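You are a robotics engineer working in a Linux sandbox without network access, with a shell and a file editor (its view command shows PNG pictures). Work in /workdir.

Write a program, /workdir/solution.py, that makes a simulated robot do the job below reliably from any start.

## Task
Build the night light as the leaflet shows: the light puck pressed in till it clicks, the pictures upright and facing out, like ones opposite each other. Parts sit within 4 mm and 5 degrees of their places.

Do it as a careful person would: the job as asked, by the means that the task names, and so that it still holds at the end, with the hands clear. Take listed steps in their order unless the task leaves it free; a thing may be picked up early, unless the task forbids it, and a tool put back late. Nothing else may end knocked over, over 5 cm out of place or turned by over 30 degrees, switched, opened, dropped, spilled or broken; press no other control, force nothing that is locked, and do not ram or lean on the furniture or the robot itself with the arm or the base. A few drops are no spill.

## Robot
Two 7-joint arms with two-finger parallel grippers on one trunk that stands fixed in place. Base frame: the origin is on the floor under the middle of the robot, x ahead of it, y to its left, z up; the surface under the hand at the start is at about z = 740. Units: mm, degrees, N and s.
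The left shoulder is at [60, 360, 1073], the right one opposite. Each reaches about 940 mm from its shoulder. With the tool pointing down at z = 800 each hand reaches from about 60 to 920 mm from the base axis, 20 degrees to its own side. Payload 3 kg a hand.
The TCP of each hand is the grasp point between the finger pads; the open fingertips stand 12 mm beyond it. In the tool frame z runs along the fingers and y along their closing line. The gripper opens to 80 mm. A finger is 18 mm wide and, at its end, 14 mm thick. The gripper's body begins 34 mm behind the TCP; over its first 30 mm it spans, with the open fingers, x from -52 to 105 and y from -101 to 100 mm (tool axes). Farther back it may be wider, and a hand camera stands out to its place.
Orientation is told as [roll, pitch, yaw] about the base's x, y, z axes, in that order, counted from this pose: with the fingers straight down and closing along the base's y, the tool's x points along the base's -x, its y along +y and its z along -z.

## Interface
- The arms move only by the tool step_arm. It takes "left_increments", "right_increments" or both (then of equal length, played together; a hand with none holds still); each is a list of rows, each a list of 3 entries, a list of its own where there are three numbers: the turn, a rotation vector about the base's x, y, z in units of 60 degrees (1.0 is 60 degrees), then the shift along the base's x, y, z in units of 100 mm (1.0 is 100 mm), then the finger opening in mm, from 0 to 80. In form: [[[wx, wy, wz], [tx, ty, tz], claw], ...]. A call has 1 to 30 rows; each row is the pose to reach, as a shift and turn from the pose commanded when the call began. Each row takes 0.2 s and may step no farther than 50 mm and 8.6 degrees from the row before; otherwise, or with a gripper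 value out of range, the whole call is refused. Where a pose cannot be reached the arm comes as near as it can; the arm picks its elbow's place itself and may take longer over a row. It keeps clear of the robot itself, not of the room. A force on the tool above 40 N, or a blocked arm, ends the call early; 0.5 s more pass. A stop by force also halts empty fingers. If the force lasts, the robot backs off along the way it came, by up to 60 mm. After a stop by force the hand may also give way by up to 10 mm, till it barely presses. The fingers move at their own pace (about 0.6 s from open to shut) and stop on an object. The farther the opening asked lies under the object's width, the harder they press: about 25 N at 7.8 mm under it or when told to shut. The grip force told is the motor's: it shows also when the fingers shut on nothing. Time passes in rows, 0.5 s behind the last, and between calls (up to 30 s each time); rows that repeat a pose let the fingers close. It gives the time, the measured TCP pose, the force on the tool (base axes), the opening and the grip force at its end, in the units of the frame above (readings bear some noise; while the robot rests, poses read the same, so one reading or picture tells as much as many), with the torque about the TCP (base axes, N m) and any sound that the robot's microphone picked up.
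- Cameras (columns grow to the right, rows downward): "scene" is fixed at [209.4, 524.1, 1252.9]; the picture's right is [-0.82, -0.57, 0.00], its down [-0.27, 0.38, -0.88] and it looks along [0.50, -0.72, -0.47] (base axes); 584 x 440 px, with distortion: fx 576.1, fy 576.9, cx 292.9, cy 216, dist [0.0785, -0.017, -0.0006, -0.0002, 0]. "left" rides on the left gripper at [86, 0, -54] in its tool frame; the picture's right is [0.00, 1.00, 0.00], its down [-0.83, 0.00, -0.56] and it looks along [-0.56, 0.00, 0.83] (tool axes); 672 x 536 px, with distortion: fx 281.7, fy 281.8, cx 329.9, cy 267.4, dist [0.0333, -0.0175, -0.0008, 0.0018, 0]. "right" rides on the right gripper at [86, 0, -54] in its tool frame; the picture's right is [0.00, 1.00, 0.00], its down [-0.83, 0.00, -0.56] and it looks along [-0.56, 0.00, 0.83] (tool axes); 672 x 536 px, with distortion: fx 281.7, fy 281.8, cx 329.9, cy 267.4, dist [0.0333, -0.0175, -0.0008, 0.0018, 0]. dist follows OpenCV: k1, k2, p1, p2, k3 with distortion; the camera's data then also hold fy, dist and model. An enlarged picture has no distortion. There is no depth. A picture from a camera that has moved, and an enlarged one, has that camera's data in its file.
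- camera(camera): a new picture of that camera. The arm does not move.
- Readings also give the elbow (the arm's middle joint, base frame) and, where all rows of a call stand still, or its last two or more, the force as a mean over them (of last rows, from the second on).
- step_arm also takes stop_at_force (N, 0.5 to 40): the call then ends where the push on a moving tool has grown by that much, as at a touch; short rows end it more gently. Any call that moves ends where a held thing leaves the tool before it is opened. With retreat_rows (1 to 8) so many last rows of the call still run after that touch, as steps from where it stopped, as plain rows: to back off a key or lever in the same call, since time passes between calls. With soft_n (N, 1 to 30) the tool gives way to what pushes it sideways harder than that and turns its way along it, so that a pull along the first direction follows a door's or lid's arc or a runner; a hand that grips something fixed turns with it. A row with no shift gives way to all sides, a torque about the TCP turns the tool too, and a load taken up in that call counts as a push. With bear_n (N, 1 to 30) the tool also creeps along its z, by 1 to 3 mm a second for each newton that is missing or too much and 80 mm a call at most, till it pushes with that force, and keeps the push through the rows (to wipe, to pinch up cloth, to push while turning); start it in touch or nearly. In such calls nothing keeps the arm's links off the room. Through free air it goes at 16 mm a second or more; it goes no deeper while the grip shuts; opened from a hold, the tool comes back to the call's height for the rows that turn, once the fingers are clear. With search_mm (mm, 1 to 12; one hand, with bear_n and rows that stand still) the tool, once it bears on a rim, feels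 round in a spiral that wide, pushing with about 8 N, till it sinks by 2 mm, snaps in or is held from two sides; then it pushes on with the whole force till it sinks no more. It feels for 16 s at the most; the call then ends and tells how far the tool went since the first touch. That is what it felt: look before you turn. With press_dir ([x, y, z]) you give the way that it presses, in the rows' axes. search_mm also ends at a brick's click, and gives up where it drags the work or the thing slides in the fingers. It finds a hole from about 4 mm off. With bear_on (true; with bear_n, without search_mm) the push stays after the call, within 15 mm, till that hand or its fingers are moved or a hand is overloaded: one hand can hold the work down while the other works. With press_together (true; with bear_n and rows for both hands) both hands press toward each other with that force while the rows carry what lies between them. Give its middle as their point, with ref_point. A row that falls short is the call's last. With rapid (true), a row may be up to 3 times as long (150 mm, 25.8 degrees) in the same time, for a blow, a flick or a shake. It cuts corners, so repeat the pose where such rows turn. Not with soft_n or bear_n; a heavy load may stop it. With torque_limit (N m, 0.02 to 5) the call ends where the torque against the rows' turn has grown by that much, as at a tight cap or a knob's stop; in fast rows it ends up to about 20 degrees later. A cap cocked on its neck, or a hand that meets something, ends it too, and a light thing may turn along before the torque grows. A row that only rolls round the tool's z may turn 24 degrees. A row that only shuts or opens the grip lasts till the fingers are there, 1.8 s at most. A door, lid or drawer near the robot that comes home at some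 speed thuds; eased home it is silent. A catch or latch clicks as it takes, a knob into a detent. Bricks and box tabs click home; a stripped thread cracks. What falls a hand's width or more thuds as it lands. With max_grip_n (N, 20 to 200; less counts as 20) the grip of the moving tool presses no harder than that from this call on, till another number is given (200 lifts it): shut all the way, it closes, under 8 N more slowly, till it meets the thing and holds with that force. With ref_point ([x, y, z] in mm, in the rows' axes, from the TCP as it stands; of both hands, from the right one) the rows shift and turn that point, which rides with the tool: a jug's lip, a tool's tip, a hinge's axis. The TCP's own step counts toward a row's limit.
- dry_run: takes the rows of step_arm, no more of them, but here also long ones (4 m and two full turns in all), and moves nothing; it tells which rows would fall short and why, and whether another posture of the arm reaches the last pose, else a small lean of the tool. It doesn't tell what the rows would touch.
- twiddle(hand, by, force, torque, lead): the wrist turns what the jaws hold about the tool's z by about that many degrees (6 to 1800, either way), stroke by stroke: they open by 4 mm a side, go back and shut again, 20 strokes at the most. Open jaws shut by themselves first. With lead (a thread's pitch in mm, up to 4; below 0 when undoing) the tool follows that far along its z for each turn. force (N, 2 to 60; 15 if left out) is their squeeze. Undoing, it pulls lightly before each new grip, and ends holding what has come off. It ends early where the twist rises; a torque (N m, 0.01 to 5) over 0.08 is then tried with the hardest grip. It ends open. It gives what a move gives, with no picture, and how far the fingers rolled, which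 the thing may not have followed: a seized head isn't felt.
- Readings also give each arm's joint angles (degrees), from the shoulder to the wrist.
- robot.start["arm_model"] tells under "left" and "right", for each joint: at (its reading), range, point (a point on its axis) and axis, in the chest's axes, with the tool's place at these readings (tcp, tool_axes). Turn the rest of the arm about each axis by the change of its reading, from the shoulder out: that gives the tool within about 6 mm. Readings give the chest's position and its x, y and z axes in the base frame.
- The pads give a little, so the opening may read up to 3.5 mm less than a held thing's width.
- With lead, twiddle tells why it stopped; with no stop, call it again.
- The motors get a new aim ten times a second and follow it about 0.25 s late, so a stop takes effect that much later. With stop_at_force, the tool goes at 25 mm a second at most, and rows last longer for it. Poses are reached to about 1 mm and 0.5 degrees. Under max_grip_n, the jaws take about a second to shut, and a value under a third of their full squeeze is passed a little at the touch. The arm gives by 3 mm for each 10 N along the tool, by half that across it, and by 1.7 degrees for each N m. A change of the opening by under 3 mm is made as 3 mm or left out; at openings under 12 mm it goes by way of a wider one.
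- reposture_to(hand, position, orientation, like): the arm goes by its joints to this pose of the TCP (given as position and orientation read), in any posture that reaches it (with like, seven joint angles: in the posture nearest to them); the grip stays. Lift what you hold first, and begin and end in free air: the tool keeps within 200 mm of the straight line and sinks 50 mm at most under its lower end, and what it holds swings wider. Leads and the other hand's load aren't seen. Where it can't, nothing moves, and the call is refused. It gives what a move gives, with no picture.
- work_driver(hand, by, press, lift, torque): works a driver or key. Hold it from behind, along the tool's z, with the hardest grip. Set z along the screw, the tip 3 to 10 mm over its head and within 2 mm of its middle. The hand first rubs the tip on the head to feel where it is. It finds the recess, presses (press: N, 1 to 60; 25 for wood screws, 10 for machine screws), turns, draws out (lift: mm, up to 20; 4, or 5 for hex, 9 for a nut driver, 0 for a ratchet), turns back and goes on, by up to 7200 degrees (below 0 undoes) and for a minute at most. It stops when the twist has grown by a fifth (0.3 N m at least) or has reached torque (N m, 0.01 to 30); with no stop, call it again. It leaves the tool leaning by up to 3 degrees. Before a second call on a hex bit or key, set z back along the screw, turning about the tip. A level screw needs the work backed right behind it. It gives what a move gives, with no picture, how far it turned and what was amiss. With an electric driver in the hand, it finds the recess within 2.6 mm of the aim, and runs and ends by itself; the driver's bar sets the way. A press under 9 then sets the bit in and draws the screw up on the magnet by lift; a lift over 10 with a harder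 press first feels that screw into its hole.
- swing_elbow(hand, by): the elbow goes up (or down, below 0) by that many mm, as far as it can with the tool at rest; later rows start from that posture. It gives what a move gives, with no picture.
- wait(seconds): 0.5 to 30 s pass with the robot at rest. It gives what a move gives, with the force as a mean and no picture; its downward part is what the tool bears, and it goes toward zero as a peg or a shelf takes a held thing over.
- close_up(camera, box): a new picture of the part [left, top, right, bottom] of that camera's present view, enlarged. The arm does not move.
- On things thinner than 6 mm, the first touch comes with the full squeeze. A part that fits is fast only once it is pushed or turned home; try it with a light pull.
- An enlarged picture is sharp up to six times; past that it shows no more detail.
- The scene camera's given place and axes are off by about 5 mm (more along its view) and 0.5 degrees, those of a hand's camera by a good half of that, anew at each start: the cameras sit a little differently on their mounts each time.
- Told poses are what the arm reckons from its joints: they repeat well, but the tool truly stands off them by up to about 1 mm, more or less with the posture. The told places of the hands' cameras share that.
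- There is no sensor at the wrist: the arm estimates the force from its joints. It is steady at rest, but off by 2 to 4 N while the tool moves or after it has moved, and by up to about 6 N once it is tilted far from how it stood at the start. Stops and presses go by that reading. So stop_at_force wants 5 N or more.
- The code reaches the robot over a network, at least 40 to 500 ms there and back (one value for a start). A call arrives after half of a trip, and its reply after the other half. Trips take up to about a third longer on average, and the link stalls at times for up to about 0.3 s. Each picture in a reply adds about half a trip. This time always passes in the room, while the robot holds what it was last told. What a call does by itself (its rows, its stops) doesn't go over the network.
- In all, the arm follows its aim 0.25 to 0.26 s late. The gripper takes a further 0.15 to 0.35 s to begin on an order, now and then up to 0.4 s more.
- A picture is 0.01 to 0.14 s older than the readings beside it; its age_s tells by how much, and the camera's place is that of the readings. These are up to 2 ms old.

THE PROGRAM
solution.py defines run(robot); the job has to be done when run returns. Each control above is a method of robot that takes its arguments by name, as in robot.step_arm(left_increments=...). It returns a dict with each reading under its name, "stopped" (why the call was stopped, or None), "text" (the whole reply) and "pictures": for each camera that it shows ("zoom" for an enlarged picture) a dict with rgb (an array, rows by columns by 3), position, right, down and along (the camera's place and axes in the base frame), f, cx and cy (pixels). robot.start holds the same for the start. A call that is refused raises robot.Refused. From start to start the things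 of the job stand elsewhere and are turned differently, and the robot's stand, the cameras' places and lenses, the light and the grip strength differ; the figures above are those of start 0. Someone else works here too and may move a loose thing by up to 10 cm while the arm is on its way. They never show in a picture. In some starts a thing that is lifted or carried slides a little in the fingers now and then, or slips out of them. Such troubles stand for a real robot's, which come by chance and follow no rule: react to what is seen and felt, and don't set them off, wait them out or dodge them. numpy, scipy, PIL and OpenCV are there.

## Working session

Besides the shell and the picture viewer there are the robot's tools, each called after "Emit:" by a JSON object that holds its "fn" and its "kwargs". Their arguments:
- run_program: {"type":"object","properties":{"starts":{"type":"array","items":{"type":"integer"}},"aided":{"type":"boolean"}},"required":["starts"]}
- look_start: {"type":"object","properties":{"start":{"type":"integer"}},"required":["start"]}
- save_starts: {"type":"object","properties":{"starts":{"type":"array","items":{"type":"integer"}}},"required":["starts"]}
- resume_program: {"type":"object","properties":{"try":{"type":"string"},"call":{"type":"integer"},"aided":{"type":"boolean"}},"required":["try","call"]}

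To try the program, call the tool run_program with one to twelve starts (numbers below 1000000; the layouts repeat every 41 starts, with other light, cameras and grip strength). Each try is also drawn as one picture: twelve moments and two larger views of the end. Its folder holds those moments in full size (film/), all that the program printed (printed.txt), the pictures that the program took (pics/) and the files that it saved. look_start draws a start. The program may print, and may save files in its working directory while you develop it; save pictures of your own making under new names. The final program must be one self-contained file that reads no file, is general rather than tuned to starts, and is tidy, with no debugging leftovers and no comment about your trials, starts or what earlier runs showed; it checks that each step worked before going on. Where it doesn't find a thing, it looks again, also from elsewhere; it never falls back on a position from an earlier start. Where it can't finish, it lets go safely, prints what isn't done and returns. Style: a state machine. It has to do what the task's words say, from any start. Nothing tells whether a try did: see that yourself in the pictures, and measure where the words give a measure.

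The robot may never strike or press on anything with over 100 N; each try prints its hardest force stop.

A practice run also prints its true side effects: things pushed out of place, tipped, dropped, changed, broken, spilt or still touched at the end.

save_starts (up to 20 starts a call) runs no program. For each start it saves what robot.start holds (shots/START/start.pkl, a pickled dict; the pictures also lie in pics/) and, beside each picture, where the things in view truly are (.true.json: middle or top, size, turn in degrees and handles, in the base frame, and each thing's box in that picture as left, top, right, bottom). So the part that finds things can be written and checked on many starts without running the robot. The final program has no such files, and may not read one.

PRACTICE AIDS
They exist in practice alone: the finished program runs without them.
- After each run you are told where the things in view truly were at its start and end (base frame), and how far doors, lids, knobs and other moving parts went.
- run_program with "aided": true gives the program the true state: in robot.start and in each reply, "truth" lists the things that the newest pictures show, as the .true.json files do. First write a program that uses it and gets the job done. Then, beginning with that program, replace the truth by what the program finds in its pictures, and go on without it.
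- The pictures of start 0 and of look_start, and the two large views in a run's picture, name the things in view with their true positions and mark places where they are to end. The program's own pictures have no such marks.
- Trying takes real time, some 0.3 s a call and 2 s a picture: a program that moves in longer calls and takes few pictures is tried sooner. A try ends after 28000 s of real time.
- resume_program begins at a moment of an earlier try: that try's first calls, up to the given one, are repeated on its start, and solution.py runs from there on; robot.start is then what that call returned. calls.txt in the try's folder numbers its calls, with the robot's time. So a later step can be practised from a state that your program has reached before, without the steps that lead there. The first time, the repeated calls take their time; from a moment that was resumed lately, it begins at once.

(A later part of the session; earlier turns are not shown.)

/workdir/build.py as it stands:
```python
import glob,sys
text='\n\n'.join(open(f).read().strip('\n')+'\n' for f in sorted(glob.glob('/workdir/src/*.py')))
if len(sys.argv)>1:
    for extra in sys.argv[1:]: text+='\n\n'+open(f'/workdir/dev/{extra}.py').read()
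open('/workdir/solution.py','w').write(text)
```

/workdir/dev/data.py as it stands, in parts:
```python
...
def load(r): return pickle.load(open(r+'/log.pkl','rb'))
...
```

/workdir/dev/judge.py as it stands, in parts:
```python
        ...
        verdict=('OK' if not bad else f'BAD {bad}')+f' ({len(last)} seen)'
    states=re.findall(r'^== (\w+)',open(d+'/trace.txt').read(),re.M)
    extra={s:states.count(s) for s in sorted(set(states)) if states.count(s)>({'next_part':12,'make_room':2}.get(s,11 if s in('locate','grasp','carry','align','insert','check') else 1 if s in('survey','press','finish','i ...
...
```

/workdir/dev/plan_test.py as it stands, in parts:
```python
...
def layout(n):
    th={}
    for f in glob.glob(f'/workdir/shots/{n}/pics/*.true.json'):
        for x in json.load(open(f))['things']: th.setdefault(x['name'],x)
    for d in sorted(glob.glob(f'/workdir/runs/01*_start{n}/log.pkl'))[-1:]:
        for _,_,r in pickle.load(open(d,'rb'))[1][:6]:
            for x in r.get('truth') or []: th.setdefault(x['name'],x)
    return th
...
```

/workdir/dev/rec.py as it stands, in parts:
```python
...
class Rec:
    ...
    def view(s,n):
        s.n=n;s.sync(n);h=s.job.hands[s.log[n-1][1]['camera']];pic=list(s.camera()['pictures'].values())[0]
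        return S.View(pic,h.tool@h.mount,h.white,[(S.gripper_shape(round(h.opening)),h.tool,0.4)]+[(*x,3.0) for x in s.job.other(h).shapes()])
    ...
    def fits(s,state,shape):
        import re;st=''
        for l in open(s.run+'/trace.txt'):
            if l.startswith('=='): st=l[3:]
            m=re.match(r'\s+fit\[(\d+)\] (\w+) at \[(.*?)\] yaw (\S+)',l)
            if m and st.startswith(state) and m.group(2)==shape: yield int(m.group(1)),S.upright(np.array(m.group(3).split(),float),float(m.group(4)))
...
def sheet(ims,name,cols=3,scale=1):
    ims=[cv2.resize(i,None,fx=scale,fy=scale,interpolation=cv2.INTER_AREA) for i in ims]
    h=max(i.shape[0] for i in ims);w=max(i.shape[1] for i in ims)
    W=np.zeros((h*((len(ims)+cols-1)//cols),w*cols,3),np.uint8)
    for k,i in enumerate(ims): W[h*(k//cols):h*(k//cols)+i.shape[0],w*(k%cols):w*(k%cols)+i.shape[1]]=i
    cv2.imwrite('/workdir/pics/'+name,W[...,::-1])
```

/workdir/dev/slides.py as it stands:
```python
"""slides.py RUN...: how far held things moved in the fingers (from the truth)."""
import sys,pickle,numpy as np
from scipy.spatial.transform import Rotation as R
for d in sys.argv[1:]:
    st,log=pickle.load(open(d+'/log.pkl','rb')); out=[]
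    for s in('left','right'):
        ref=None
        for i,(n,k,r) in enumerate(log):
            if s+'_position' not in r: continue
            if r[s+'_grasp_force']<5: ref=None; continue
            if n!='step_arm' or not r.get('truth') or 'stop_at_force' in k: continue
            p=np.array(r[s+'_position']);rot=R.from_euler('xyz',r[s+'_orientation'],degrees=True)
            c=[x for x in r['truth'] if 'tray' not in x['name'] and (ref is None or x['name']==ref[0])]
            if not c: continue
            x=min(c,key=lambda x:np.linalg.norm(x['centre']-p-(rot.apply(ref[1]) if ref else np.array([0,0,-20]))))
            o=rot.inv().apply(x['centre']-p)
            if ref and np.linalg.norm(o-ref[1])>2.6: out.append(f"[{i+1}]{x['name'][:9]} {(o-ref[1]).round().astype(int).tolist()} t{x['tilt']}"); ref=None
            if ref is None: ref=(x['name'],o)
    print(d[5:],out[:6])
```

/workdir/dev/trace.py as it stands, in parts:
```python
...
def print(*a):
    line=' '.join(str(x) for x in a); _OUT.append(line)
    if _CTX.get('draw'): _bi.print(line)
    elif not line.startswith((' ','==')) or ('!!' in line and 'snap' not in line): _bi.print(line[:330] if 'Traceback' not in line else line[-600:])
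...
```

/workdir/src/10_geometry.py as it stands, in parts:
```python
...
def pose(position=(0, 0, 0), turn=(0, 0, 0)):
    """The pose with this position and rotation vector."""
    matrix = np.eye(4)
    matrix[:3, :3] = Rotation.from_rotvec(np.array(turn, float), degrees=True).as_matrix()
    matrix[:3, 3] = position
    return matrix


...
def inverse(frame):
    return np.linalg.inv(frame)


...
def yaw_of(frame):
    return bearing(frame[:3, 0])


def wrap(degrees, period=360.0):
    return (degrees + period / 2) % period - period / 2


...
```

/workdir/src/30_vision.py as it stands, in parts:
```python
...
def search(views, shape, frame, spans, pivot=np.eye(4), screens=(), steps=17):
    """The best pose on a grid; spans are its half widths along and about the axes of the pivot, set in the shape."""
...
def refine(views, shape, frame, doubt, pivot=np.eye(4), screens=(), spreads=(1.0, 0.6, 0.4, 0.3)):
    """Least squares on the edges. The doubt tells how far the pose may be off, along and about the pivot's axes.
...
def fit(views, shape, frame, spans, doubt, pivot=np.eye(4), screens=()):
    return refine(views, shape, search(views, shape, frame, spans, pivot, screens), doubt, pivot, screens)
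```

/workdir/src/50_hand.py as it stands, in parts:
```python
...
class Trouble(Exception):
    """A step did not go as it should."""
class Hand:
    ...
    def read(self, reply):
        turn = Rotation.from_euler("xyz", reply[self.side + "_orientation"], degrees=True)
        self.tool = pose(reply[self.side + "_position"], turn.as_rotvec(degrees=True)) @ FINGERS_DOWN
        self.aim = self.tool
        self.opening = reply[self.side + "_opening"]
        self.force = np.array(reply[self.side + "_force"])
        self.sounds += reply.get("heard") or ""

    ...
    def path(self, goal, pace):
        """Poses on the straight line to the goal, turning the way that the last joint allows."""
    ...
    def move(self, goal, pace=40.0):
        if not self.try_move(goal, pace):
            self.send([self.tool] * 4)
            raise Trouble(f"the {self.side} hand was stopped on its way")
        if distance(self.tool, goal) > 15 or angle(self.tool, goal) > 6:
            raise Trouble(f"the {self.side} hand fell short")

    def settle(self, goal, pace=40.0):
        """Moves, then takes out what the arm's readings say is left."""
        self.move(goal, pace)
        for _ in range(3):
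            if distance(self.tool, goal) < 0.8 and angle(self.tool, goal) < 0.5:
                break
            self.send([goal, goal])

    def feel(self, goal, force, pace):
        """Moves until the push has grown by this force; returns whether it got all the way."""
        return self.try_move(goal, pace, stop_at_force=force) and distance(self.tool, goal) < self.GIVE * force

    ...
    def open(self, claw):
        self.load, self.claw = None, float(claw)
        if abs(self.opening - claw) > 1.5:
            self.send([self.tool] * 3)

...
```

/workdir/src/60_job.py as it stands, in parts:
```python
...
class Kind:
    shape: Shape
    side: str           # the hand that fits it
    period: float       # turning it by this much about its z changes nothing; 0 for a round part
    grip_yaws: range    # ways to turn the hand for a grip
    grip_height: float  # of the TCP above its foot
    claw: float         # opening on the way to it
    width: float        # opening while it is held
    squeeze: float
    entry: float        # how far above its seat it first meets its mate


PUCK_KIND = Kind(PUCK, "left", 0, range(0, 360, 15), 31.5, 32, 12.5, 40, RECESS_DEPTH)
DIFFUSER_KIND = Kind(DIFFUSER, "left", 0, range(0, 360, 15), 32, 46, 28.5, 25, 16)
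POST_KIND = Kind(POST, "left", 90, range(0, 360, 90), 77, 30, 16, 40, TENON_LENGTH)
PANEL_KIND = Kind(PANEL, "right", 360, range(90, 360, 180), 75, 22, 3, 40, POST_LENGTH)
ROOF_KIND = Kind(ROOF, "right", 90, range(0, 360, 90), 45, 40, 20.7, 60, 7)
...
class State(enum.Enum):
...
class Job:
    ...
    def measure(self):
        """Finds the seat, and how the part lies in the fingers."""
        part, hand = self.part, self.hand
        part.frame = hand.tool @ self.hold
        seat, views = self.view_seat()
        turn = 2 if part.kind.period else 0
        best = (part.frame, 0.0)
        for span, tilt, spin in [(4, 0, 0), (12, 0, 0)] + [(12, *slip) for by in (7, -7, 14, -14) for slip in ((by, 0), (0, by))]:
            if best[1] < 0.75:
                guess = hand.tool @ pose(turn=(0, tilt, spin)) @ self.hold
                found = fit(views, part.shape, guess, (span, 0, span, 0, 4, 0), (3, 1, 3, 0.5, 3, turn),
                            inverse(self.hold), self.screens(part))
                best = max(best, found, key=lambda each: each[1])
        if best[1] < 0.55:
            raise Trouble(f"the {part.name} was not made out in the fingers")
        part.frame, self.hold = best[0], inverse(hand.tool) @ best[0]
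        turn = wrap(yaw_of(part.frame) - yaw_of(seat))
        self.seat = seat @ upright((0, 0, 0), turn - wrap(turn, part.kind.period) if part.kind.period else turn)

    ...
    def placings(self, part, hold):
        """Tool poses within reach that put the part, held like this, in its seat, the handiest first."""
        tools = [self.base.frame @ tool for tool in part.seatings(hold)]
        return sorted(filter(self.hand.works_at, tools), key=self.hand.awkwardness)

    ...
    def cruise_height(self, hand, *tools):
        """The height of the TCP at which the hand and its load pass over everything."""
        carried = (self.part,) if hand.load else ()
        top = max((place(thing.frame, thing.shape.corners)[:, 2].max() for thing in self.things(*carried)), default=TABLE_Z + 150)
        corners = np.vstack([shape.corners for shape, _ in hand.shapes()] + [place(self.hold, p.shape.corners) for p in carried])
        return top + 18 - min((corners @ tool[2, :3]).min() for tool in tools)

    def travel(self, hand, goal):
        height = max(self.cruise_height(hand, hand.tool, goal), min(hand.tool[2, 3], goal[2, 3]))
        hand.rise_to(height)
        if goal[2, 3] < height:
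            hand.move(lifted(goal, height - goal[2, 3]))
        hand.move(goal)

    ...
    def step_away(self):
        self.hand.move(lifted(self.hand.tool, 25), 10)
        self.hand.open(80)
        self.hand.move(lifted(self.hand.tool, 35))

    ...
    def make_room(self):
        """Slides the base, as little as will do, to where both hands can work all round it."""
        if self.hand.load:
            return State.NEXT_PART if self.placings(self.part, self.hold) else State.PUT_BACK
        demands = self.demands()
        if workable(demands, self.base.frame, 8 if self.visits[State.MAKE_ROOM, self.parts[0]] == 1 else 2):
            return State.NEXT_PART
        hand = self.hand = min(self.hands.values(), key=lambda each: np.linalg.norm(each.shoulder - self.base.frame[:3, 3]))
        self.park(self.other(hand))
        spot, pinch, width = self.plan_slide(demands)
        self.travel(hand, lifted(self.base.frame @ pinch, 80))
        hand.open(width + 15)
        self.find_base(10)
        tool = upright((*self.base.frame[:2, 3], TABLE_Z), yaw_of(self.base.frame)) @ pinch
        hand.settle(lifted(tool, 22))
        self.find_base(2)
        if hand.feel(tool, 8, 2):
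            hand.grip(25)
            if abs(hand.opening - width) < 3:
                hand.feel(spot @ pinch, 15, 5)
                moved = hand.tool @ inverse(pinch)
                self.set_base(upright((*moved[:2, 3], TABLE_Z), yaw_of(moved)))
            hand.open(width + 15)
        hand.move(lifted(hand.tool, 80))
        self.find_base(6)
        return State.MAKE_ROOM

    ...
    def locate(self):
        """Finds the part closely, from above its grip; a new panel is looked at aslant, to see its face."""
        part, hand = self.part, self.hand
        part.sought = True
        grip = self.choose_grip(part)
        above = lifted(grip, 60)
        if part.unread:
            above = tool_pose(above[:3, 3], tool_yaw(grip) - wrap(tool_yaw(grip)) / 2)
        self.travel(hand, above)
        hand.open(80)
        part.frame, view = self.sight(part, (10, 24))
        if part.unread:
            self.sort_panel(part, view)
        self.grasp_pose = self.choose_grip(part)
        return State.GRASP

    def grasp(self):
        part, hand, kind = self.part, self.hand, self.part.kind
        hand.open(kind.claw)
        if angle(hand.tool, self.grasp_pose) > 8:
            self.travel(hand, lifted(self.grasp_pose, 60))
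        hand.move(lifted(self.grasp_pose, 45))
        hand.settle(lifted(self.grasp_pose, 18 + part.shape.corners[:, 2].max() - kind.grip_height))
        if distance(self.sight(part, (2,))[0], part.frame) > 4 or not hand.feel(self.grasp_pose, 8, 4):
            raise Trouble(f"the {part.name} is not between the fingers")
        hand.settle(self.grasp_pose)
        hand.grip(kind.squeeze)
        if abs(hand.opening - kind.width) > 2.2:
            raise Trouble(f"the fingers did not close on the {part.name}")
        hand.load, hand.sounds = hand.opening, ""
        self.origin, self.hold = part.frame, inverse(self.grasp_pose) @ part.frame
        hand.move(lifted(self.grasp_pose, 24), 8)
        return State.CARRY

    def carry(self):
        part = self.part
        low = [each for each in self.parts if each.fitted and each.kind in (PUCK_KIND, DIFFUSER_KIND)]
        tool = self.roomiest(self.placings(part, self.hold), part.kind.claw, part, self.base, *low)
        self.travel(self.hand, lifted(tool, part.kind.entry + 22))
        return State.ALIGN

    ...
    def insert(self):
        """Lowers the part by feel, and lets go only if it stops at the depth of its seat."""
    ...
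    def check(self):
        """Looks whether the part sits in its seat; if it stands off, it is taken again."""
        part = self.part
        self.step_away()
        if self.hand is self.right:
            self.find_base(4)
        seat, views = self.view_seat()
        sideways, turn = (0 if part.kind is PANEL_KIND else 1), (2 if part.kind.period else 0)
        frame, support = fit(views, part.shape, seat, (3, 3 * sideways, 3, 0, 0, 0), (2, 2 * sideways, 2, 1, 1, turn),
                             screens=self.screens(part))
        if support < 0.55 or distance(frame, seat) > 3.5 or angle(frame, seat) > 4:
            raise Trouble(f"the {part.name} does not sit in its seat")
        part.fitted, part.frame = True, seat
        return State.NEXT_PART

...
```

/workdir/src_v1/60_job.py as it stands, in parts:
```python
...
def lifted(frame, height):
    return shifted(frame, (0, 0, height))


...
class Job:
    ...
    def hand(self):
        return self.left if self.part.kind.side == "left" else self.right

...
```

```bash
cd /workdir; cat > dev/seg.py <<'E'
"""seg.py RUN from to NAME: the trace between two calls, with the true place of a thing."""
import sys,pickle,re,numpy as np
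d,a,b=sys.argv[1],int(sys.argv[2]),int(sys.argv[3]); name=sys.argv[4] if len(sys.argv)>4 else None
log=pickle.load(open(d+'/log.pkl','rb'))[1]; on=False
for l in open(d+'/trace.txt'):
    m=re.search(r'\[(\d+)\]',l); n=int(m.group(1)) if m else None
    if n is not None: on=a<=n<=b
    if not on: continue
    l=re.sub(r'\s+',' ',re.sub(r' q \[.*','',l.rstrip())).replace('[ ','[').replace("stop_at_force","saf")[:150]
    m=re.match(r' (!!)?\[(\d+)\] (l|r) ',l)
    if m and name:
        r=log[n-1][2]; p=np.array(r[{'l':'left','r':'right'}[m.group(3)]+'_position'])
        c=[x for x in r.get('truth') or [] if name in x['name']]
        if c: x=min(c,key=lambda x:np.linalg.norm(p-x['centre'])); l+=f"  << {[int(v) for v in x['centre']]} y{x['yaw']:.0f} t{x['tilt']}"
    print(l)
E
python3 dev/seg.py runs/014_start48 266 294 whale | cut -c1-175; echo; python3 dev/seg.py runs/014_start51 150 170 post | cut -c1-175; python3 dev/seg.py runs/014_start51 10 16 base | cut -c1-175
```

```text
 [266] r [686.4 -221.5 845.7] [-0.2 0. 66.7] F [-0.5 -0.3 1. ] o 21.8 0.1   << [687, -223, 785] y-114 t0
 fit[267] PANEL at [686.58 -222.68 744.53] yaw -23.5 lean [0. 0.] moved [-0.01 -0.55 0.18] [0. 0. -0.27] support 0.99
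 [268] r [686.2 -222.6 818.3] [0.2 -0.3 66.7] F [-1.8 -2.2 2.1] o 21.8 0.0 {'saf': 8}   << [687, -223, 785] y-114 t0
 [269] r [686.7 -221.9 820.1] [0.1 0.3 66.7] F [-1.5 -1.8 1.5] o 21.8 0.1   << [687, -223, 785] y-114 t0
 [270] r [686.7 -222.1 819. ] [0. 0.3 66.7] F [-0.4 -1.8 1.8] o 21.8 0.0   << [687, -223, 785] y-114 t0
 [271] r [686.7 -222.2 819.1] [-0.2 -0.1 66.7] F [0. -1.7 1.4] o 3.1 26.7 {'max_grip_n': 40}   << [687, -223, 785] y-113 t0
 [272] r [686.7 -222.3 843.1] [0.4 0. 66.7] F [-1.2 0.3 -1.3] o 2.0 26.7   << [687, -223, 793] y-113 t0
== carry panel [272] cpu 24
 [273] r [685.9 -222.5 937.3] [0.5 0. 66.7] F [-0.5 -1. -0.1] o 2.0 26.8   << [686, -223, 887] y-113 t0
 [274] r [640.9 -63.1 942.6] [-0.2 -0.1 131.6] F [-1.2 -1.3 0.5] o 2.0 26.9   << [641, -63, 892] y-48 t1
== align panel [274] cpu 24
 fit[276] GATE at [640.27 -64.34 760.21] yaw 41.8 lean [-0. 0.] moved [0.14 -0.87 0.18] [-0. 0. 0.22] support 0.91
 fit[276] GATE at [641.75 -64.88 760.73] yaw 41.7 lean [-0. 0.] moved [1.48 -0.54 0.52] [-0. -0. -0.13] support 0.93
 fit[276] PANEL at [641.81 -62.61 863.45] yaw 41.2 lean [0.83 0.12] moved [0.8 0.22 -4.15] [0.62 0.21 -0.4 ] support 0.63
 fit[276] PANEL at [641.87 -62.59 854.71] yaw 41.3 lean [0.57 -0.22] moved [0.86 0.24 -12.89] [0.37 -0.13 -0.32] support 0.83
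 [277] r [639.4 -64.7 938.2] [0.3 0.1 132.3] F [-0.1 0.6 2.5] o 2.0 26.8   << [639, -65, 888] y-48 t0
 fit[279] GATE at [640.18 -64.42 760.05] yaw 41.7 lean [-0. 0.] moved [0.05 -0.95 0.02] [-0. -0. 0.1] support 0.89
 fit[279] GATE at [641.71 -64.84 760.73] yaw 41.6 lean [-0. 0.] moved [1.53 -0.42 0.68] [-0. 0. -0.03] support 0.92
 fit[279] PANEL at [639.9 -64.95 847.26] yaw 42.1 lean [-0.33 -0.42] moved [-0.1 -0.04 -3.04] [-0.42 -0.44 0.14] support 0.92
 [280] r [640.1 -64.3 940.9] [0.3 0.1 131.9] F [-0.1 -0.8 2. ] o 2.0 27.0   << [640, -65, 891] y-48 t0
 [281] r [640.8 -64.7 940.7] [0.7 -0.8 131.9] F [-0.2 -0.4 0.8] o 2.0 27.2   << [640, -65, 890] y-48 t1
 fit[283] GATE at [640.27 -64.11 759.97] yaw 41.7 lean [-0. 0.] moved [0.14 -0.64 -0.07] [-0. 0. 0.19] support 0.88
 fit[283] GATE at [641.65 -64.88 760.82] yaw 41.6 lean [-0. 0.] moved [1.38 -0.77 0.85] [-0. 0. -0.1] support 0.92
 fit[283] PANEL at [639.88 -64.51 849.88] yaw 41.7 lean [0.05 0.58] moved [0. -0.19 0.12] [-0.02 0.09 0. ] support 0.92
 [284] r [640.6 -64.2 941.4] [0.2 -0.2 131.9] F [0.3 -2.3 1.8] o 2.0 26.5   << [640, -64, 891] y-48 t0
== insert panel [284] cpu 26
 [285] r [640.1 -63.7 930.3] [0.3 -0.2 131.9] F [-0.8 -1.4 -0.4] o 2.0 27.2 {'saf': 8}   << [639, -64, 880] y-48 t0
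 [286] r [640.2 -64.4 854.3] [0.2 -0.7 131.9] F [-1. -0.9 0.4] o 2.0 26.6 {'saf': 10}   << [639, -64, 804] y-48 t1
 [287] r [640.3 -63.1 852.1] [0.1 -0.3 132. ] F [-1. -0.8 0.9] o 2.0 26.6 {'saf': 8} stopped in row 8 (right hand): the force on the tool changed by a  << [640, -64, 801] y-48
 [288] r [640. -64.5 852.2] [0.1 -0.3 132. ] F [-0.6 -0.1 -0.1] o 11.0 0.2   << [640, -65, 801] y-48 t0
 short 1.4
== check panel [288] cpu 27
 [289] r [640. -64.8 877.1] [0.1 -0.3 132. ] F [-0.1 -1.1 0.8] o 11.0 0.1   << [640, -65, 801] y-48 t0
 [290] r [640. -64.7 876.9] [0.1 -0.3 132. ] F [0.1 -1.1 0.9] o 79.9 0.1   << [640, -65, 801] y-48 t0
 [291] r [640.6 -64.7 911.5] [0.2 -0.4 131.9] F [-1.8 0.2 -0.1] o 79.9 0.0   << [640, -65, 801] y-48 t0
 fit[292] BASE at [672.84 -35.35 739.85] yaw -48.5 lean [-0. 0.] moved [-0.21 -1.07 -0.18] [0. 0. -0.02] support 0.98
 fit[294] GATE at [640.17 -64.47 760.19] yaw 41.7 lean [-0. 0.] moved [0.26 0.06 0.34] [-0. 0. 0.12] support 0.88
 fit[294] GATE at [640.94 -64.56 761.48] yaw 41.7 lean [-0. 0.] moved [0.77 -0.09 1.28] [-0. -0. 0.01] support 0.91
 fit[294] PANEL at [638.99 -65.52 763.6 ] yaw 41.7 lean [-0.92 0.28] moved [-1.18 -1.05 3.4 ] [-0.92 0.28 0.08] support 0.76
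CHECK: the panel does not sit in its seat
== survey panel [294] cpu 27

 fit[150] POST at [760.08 110.1 758.07] yaw -4.3 lean [0. -0.] moved [-0.17 1.17 -0.05] [-0. 0. 0.11] support 0.93
 [151] l [760.8 109.1 835.9] [-0.3 -0.3 -94.1] F [-0.5 0.4 1.3] o 29.6 0.1 {'saf': 8}   << [760, 110, 794] y-94 t0
 [152] l [760.7 109.1 834.4] [0.1 0.1 -94.6] F [-0.3 -0.2 0.9] o 29.6 0.0   << [760, 110, 794] y-94 t0
 [153] l [759.9 108.5 835.4] [0.1 0.1 -94.6] F [-0.4 -0.2 0.6] o 29.6 0.0   << [760, 110, 794] y-94 t0
 [154] l [759.9 108.5 835.3] [0.1 0.1 -94.6] F [-0.3 -0.1 0.6] o 15.9 30.5 {'max_grip_n': 40}   << [760, 110, 794] y-95 t0
 [155] l [760.6 108.6 859.4] [-0.2 -0.3 -94.1] F [0.8 0.7 -0.7] o 15.1 30.6   << [760, 110, 802] y-95 t0
== carry post [155] cpu 29
 [156] l [760.3 109.1 952.1] [-0.2 -0.1 -94.2] F [-0.3 0.2 -1. ] o 15.1 30.7   << [760, 111, 895] y-95 t0
 [157] l [683.2 2.8 953.5] [0.2 -0.1 18.7] F [-0.6 1.1 -0.5] o 15.1 31.0   << [682, 2, 896] y18 t0
 [158] l [683.9 2.9 871.6] [0.1 -0.1 19.1] F [0.4 0.2 0.3] o 15.1 31.1   << [682, 2, 814] y19 t0
== align post [158] cpu 29
 fit[159] BASE at [656.53 -53.55 739.91] yaw 18.9 lean [0. -0.] moved [0.29 -0.25 0.08] [0. -0. -0.03] support 0.96
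 fit[160] POST at [683.78 2.81 792. ] yaw 108.2 lean [0.38 -1.33] moved [-0.2 -0.26 -2.6 ] [0.27 -1.26 -0.87] support 0.70
 fit[160] POST at [685.94 3.92 788.98] yaw 109.3 lean [1.37 -3.54] moved [1.95 0.84 -5.62] [1.23 -3.48 0.22] support 0.80
 [161] l [688.2 3.4 865.5] [-0.3 3.4 18.6] F [-0.4 0.8 6.8] o 15.1 30.6   << [683, 1, 809] y18 t4
 [162] l [688.2 3.4 865.5] [-0.3 3.4 18.6] F [-0.4 0.7 6.7] o 15.1 30.9   << [683, 1, 809] y18 t4
 [163] l [688.4 3.3 865.5] [-0.3 3.6 18.6] F [0.4 0.9 7.9] o 15.1 31.0   << [683, 1, 809] y18 t4
 [164] l [688.4 3.3 865.5] [-0.3 3.6 18.6] F [0.4 1. 8. ] o 15.1 31.0   << [683, 1, 809] y18 t4
 fit[165] BASE at [656.3 -53.34 739.75] yaw 19.0 lean [0. -0.] moved [-0.23 0.21 -0.16] [0. -0. 0.09] support 0.92
 fit[166] POST at [682.17 1.04 779.57] yaw 109.2 lean [-1.27 3.06] moved [-3.4 -1. -3.34] [-1.04 3.23 0.38] support 0.79
 [167] l [685.3 2.3 865.9] [-0.3 0.7 18.1] F [-0.5 -0.5 2.9] o 15.1 31.1   << [682, 1, 809] y18 t2
 [168] l [685.3 2.4 865.9] [-0.3 0.6 18.1] F [-0.2 -0.4 3.3] o 15.1 30.6   << [682, 1, 809] y18 t2
 [169] l [685.3 2.5 865.9] [-0.3 0.6 18.1] F [-0.2 -0.3 3.3] o 15.1 31.2   << [682, 1, 809] y18 t2
 [170] l [685.3 2.5 865.8] [-0.3 0.6 18.1] F [-0.2 -0.2 3.3] o 15.1 31.4   << [682, 1, 809] y18 t2
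 [10] r [804.5 -94.7 848.2] [0.1 0. 109. ] F [0.5 0.8 -0.3] o 49.9 0.0   << [841, -80, 750] y-70 t0
 fit[11] BASE at [841.08 -79.56 739.97] yaw 19.8 lean [0. -0.] moved [1.08 2.94 -0.03] [0. -0. 0.81] support 0.99
 [12] r [806.6 -92.1 790.8] [-0.4 0.3 109.9] F [0.2 0.1 0.2] o 49.9 0.0   << [793, -52, 750] y-70 t0
 [13] r [806.6 -92.2 790.9] [0.2 -0.1 109.8] F [-0.1 0.3 0.3] o 49.9 0.1   << [793, -52, 750] y-70 t0
 fit[14] BASE at [843.38 -79.75 740.2 ] yaw 22.1 lean [0. -0.] moved [2.29 -0.2 0.23] [-0. -0. 2.33] support 0.12
MAKE_ROOM: the base is not where it was
== survey puck [14] cpu 14
 [15] r [806.6 -92.3 790.8] [0.2 -0.1 109.8] F [0.1 0.3 0.1] o 58.0 0.0   << [793, -52, 750] y-70 t0
 [16] r [806.5 -91.7 940. ] [0.2 -0.1 109.8] F [0.2 -0.5 -1.7] o 58.0 0.1   << [793, -52, 750] y-70 t0
```

```bash
cd /workdir; python3 dev/slides.py runs/011* runs/012* runs/013* 2>&1| grep -v '\[\]$' | cut -c1-200; python3 dev/seg.py runs/014_start58 173 178 post | cut -c1-175;  python3 dev/seg.py runs/014_start48 405 409 roof | cut -c1-175; python3 dev/seg.py runs/014_start53 364 368 roof | cut -c1-175;  python3 dev/seg.py runs/014_start55 341 345 roof | cut -c1-175; python3 dev/seg.py runs/014_start51 51 55 puck | cut -c1-175; python3 dev/seg.py runs/014_start51 228 232 post | cut -c1-175
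```

```text
011_start4 ['[370]lamp roof [1, -1, -2] t0']
012_start12 ['[256]jellyfish [-2, -2, 1] t0']
012_start18 ['[362]whale pan [2, -2, -1] t0']
012_start9 ['[289]whale pan [-2, -1, 0] t0']
013_start43 ['[361]lamp roof [0, 1, -5] t0']
 [173] l [686.7 296. 835.2] [0.1 0.3 0.5] F [1.3 0.5 0.7] o 29.9 0.0 {'saf': 8}   << [686, 296, 794] y-90 t0
 [174] l [686.7 296. 835.3] [0.1 0.3 0.5] F [1.2 0.4 0.8] o 29.9 0.1   << [686, 296, 794] y-90 t0
 [175] l [686.6 296.1 835.3] [0. -0.2 0.5] F [1.1 0.6 0.7] o 16.1 40.0 {'max_grip_n': 40}   << [686, 296, 794] y-90 t0
 [176] l [686.6 295.3 858.3] [0.1 0.3 -0.1] F [0.2 1.5 0.4] o 16.1 39.8   << [686, 295, 817] y-90 t1
== carry post [176] cpu 17
 !![177] l [686.3 295.3 948. ] [0.1 0.3 0. ] F [0.9 0.6 0.2] o 0.0 30.9 stopped in row 3 (left hand): the held thing left the tool; the commanded pose  << [638, 350, 754] y-12
CARRY: the left hand lost its part
== survey post [177] cpu 17
 [178] l [686.5 295.1 948.1] [0.1 0.3 0. ] F [1. 0.4 0.3] o 8.1 0.1   << [643, 358, 748] y-31 t90
 [405] r [662.4 -339.2 789.7] [0.2 -0.2 66.4] F [-1.3 -0.4 1.9] o 40.0 0.2   << [661, -340, 768] y-114 t0
 [406] r [662.3 -339.1 789. ] [0.2 -0.2 66.4] F [-0.8 -1. 1. ] o 20.9 26.8 {'max_grip_n': 60}   << [661, -340, 769] y-114 t0
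 [407] r [662.1 -338.4 813.7] [0.1 0.3 66.4] F [-0.6 -2. -1.2] o 20.7 26.7   << [661, -340, 789] y-109 t0
== carry roof [407] cpu 43
 [408] r [661.9 -338.2 908.8] [0.1 0.3 66.4] F [-0.2 -1.2 -1.3] o 20.7 27.4   << [661, -340, 884] y-109 t0
 [409] r [673.4 -35.1 911.4] [-0.1 0. 42. ] F [-1.5 -1.2 2.4] o 20.7 27.1   << [672, -36, 887] y-134 t0
== align roof [409] cpu 43
 [364] r [634.7 -448.3 788.4] [0.1 -0.1 91.1] F [-2. -0.3 1.5] o 20.9 25.5 {'max_grip_n': 60}   << [635, -449, 769] y-89 t0
 [365] r [635.2 -448.8 813.1] [-0.4 0.1 91. ] F [1.3 -1.7 -0.4] o 20.9 25.6   << [635, -450, 793] y-89 t0
== carry roof [365] cpu 32
 [366] r [634.4 -448.2 907.4] [-0.3 0. 91. ] F [-1.6 -1.8 0. ] o 20.9 24.6   << [635, -449, 888] y-89 t0
 [367] r [600.2 -129.6 911.1] [0. 0.1 64.8] F [-1.1 -2.2 0.3] o 20.7 25.3   << [600, -130, 888] y-118 t0
== align roof [367] cpu 32
 [341] r [646.2 -33.7 911.6] [-0.1 -0.2 36.3] F [0.7 -0.8 0.8] o 20.7 36.4   << [646, -34, 891] y-144 t0
== align roof [341] cpu 28
 fit[343] CORNER_POSTS at [647.13 -34.72 759.69] yaw 36.7 lean [0. 0.] moved [1.07 -0.81 0.16] [-0. 0. 0.21] support 0.93
 fit[343] ROOF at [646.42 -33.77 866.05] yaw -54.0 lean [-0.14 -0.43] moved [0.05 -0.1 -0.55] [-0.18 -0.21 -0.28] support 0.92
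 [344] r [645.9 -33.6 895.1] [0.2 0.2 36.8] F [0.9 0.2 0.2] o 20.5 35.9   << [646, -34, 872] y-147 t0
 [51] l [670.9 178.9 775.7] [-0.1 0. -15.2] F [-0.4 1.3 0.3] o 12.8 30.4 {'max_grip_n': 40}   << [670, 179, 761] y-94 t0
 [52] l [671.1 179.1 799.1] [0.2 0.2 -14.8] F [0.1 0.1 -0.6] o 12.8 31.2   << [670, 180, 784] y-94 t0
== carry puck [52] cpu 25
 [53] l [671.1 179. 893. ] [0.1 0.2 -14.8] F [0. 0.5 0.1] o 12.8 31.4   << [670, 180, 873] y-94 t0
 [54] l [653.1 -52. 893.4] [-0.2 -0.2 -26.2] F [-0.4 0.1 -0.5] o 12.8 31.1   << [652, -51, 873] y-105 t0
 [55] l [653.4 -51.6 811.9] [-0.1 0.1 -26.7] F [-0.3 0.7 -0.8] o 12.8 30.7   << [652, -51, 792] y-106 t0
== align puck [55] cpu 25
 [228] l [767.1 196.9 835.4] [0. -0.1 -4.1] F [-0.7 0.7 0.6] o 30.2 0.2   << [766, 198, 794] y-94 t0
 [229] l [767.1 196.9 835.4] [0. -0.1 -4.1] F [-0.6 0.8 0.7] o 15.9 31.1 {'max_grip_n': 40}   << [766, 197, 794] y-94 t0
 [230] l [766.8 197.1 858.3] [0. -0.1 -4.1] F [-0.8 -0.3 -0.5] o 15.1 30.9   << [767, 197, 804] y-94 t0
== carry post [230] cpu 33
 [231] l [766.5 197.6 952.8] [0. 0. -4.1] F [0.6 0.6 -1.3] o 15.1 31.2   << [767, 198, 898] y-94 t0
 [232] l [599.6 -25. 952.9] [0.1 -0.2 18.5] F [0.1 0.2 -0.4] o 15.1 30.9   << [600, -25, 898] y-72 t0
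```

```bash
cd /workdir; python3 - <<'E'
p='src/60_job.py'; s=open(p).read()
def rep(a,b,cnt=1):
    global s
    assert s.count(a)==cnt,(a,s.count(a))
    s=s.replace(a,b)
rep('''    entry: float        # how far above its seat it first meets its mate
''','''    entry: float        # how far above its seat it first meets its mate

    @property
    def overhang(self):
        """How far it reaches above the TCP."""
        return self.shape.corners[:, 2].max() - self.grip_height
''')
rep("range(0, 360, 15), 32, 46,","range(0, 360, 15), 28, 46,")
rep("range(0, 360, 90), 77, 30,","range(0, 360, 90), 63, 30,")
rep("range(90, 360, 180), 75, 22,","range(90, 360, 180), 63, 22,")
a=s.index('        turn = 2 if part.kind.period else 0\n        best = (part.frame, 0.0)'); b=s.index('        turn = wrap(yaw_of(part.frame) - yaw_of(seat))')
s=s[:a]+'''        doubt, slide = (3, 1, 3, 0.5, 3, 2 if part.kind.period else 0), part.kind.overhang / 2 + 5

        def fit_held(slip, spans):
            return fit(views, part.shape, hand.tool @ slip @ self.hold, spans, doubt, inverse(self.hold), self.screens(part))

        found = clearly_best([fit_held(pose(), (4, 0, 4, 0, 4, 0)), fit_held(pose((0, 0, slide)), (6, 0, slide + 3, 0, 4, 0))])
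        for turn in [turn for by in (7, -7, 14, -14) for turn in ((0, by, 0), (0, 0, by))]:
            if found[1] < 0.78:
                found = clearly_best([found, fit_held(pose((0, 0, slide), turn), (12, 0, slide + 3, 0, 4, 0))])
        if found[1] < 0.55:
            raise Trouble(f"the {part.name} was not made out in the fingers")
        part.frame, self.hold = found[0], inverse(hand.tool) @ found[0]
'''+s[b:]
rep('''        return top + 18 - min(''','''        return top + 18 + sum(part.kind.overhang for part in carried) - min(''')
rep('''        self.hand.move(lifted(self.hand.tool, 25), 10)
''','''        self.hand.move(lifted(self.hand.tool, self.part.kind.overhang + 18), 10)
''')
rep('''a new panel is looked at aslant, to see its face."""''','''a panel is looked at aslant, to see its face."""''')
rep('''        above = lifted(grip, 60)
        if part.unread:''','''        above = lifted(grip, part.kind.overhang + 52)
        if part.kind is PANEL_KIND:''')
rep('''            self.travel(hand, lifted(self.grasp_pose, 60))
        hand.move(lifted(self.grasp_pose, 45))
        hand.settle(lifted(self.grasp_pose, 18 + part.shape.corners[:, 2].max() - kind.grip_height))
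''','''            self.travel(hand, lifted(self.grasp_pose, kind.overhang + 52))
        hand.move(lifted(self.grasp_pose, kind.overhang + 38))
        hand.settle(lifted(self.grasp_pose, kind.overhang + 18))
''')
rep("lifted(tool, part.kind.entry + 22))","lifted(tool, part.kind.entry + part.kind.overhang + 18))")
rep('''        frame, support = fit(views, part.shape, seat, (3, 3 * sideways, 3, 0, 0, 0), (2, 2 * sideways, 2, 1, 1, turn),
                             screens=self.screens(part))
''','''        doubt, screens = (2, 2 * sideways, 2, 1, 1, turn), self.screens(part)
        frame, support = clearly_best([refine(views, part.shape, seat, doubt, screens=screens),
                                       fit(views, part.shape, lifted(seat, 6), (3, 3 * sideways, 9, 0, 0, 0), doubt, screens=screens)])
''')
rep('''            return State.NEXT_PART if self.placings(self.part, self.hold) else State.PUT_BACK
''','''            hopeful = self.placings(self.part, self.hold) and self.visits[State.CARRY, self.part] % 3
            return State.NEXT_PART if hopeful else State.PUT_BACK
''')
open(p,'w').write(s)
p='src/30_vision.py'; s=open(p).read()
s+='''

def clearly_best(fits):
    """The first of these (pose, support) pairs, unless the pictures clearly prefer another."""
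    best = max(fits, key=lambda found: found[1])
    return best if best[1] > fits[0][1] + 0.04 else fits[0]
'''
open(p,'w').write(s)
E
cat dev/replay.py | head -30; cat > /tmp/t.py <<'E'
import sys; sys.path.insert(0,'/workdir/dev')
from rec import *
r=Rec('/workdir/runs/014_start58')
ims=[np.clip(r.view(n).rgb*140,0,255).astype(np.uint8) for n in [i+1 for i,(a,k,_) in enumerate(r.log) if a=='camera' and i>177][:4]]
sheet(ims,'t.png',2,0.9)
E
python3 /tmp/t.py
```

```text
"""replay.py RUN [draw]: runs the try's own solution.py (or the present one with 'new') on its recorded replies."""
import sys,pickle,glob,os,cv2,numpy as np,shutil
run=sys.argv[1].rstrip('/')
st,log=pickle.load(open(run+'/log.pkl','rb'))
files=sorted((f for f in glob.glob(run+'/pics/*.png') if '/000_' not in f),key=lambda f:int(f.split('/')[-1].split('_')[0]))
def rgb(n,k): return cv2.imread(files.pop(0) if n else f'{run}/pics/000_{k}.png')[...,::-1].copy()
for k,p in st['pictures'].items(): p['rgb']=rgb(0,k)
class End(BaseException): pass
class R:
    start=st;n=0
    class Refused(Exception): pass
    def __getattr__(s,name):
        def call(**kw):
            if s.n>=len(log) or log[s.n][0]!=name: print('DIVERGED at',s.n+1,name); raise End
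            r=dict(log[s.n][2]); s.n+=1
            r['pictures']={k:dict(p,rgb=rgb(s.n,k)) for k,p in r['pictures'].items()}
            return r
        return call
src='/workdir/solution.py' if 'new' in sys.argv else run+'/solution.py'
import types
m=types.ModuleType('sol');sys.modules['sol']=m;exec(compile(open(src).read(),src,'exec'),m.__dict__)
shutil.rmtree('/workdir/pics/fits',ignore_errors=True);os.makedirs('/workdir/pics/fits');m._CTX['draw']='/workdir/pics/fits'
try: m.run(R())
except End: pass
```

View /workdir/pics/t.png

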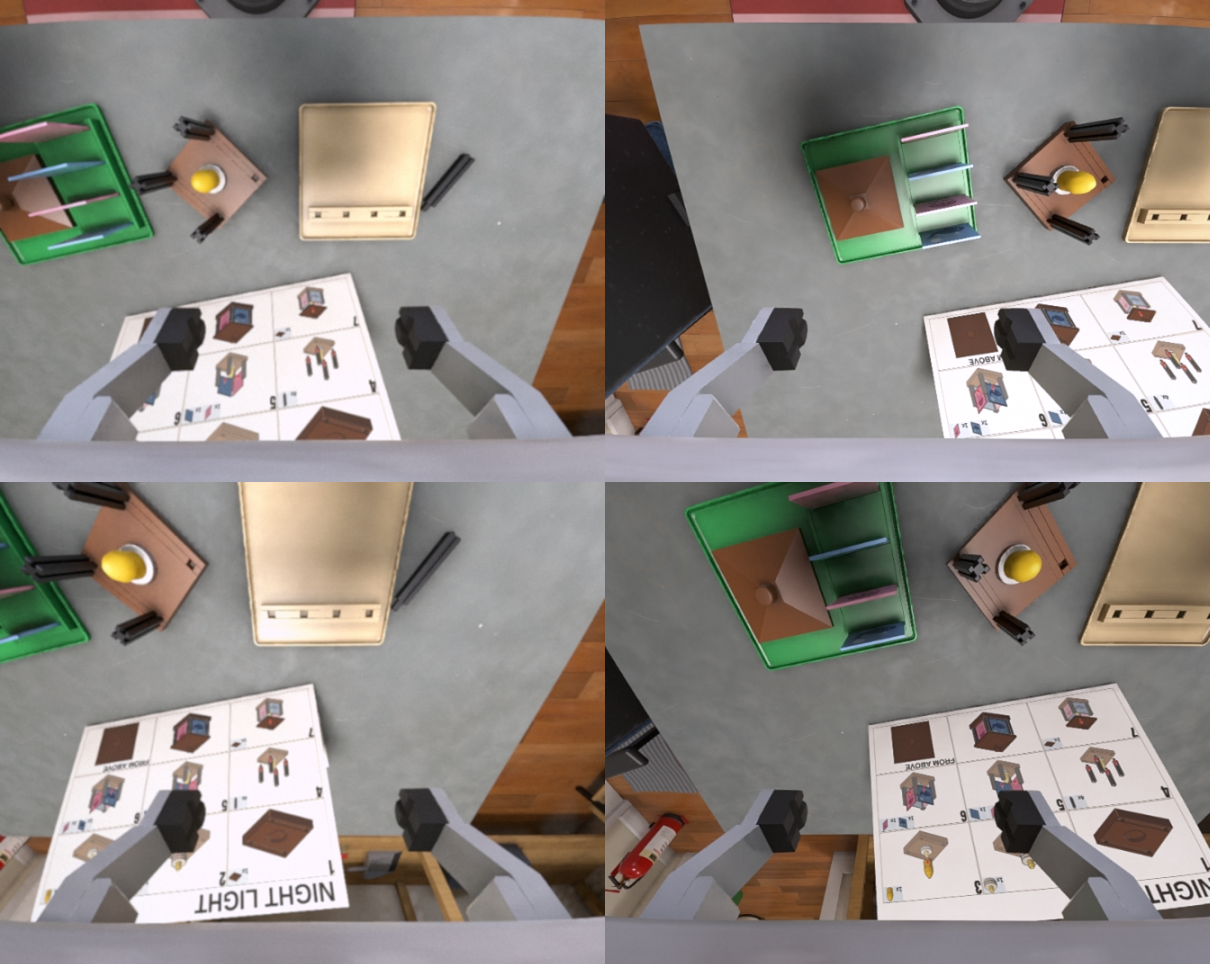

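```bash
cd /workdir; python3 build.py trace; timeout 200 python3 dev/plan_test.py 2 2>&1 | cut -c1-220 | grep -E 'FAIL|of|post|panel|Error|line'
```

```text
1 9 FAIL the left hand has no way to get at its work base [683.76 -85.46] 23 [([738.0, 108.0], 9), ([770.0, -346.0], 13)] ['post'] 0s
1 of 39
```

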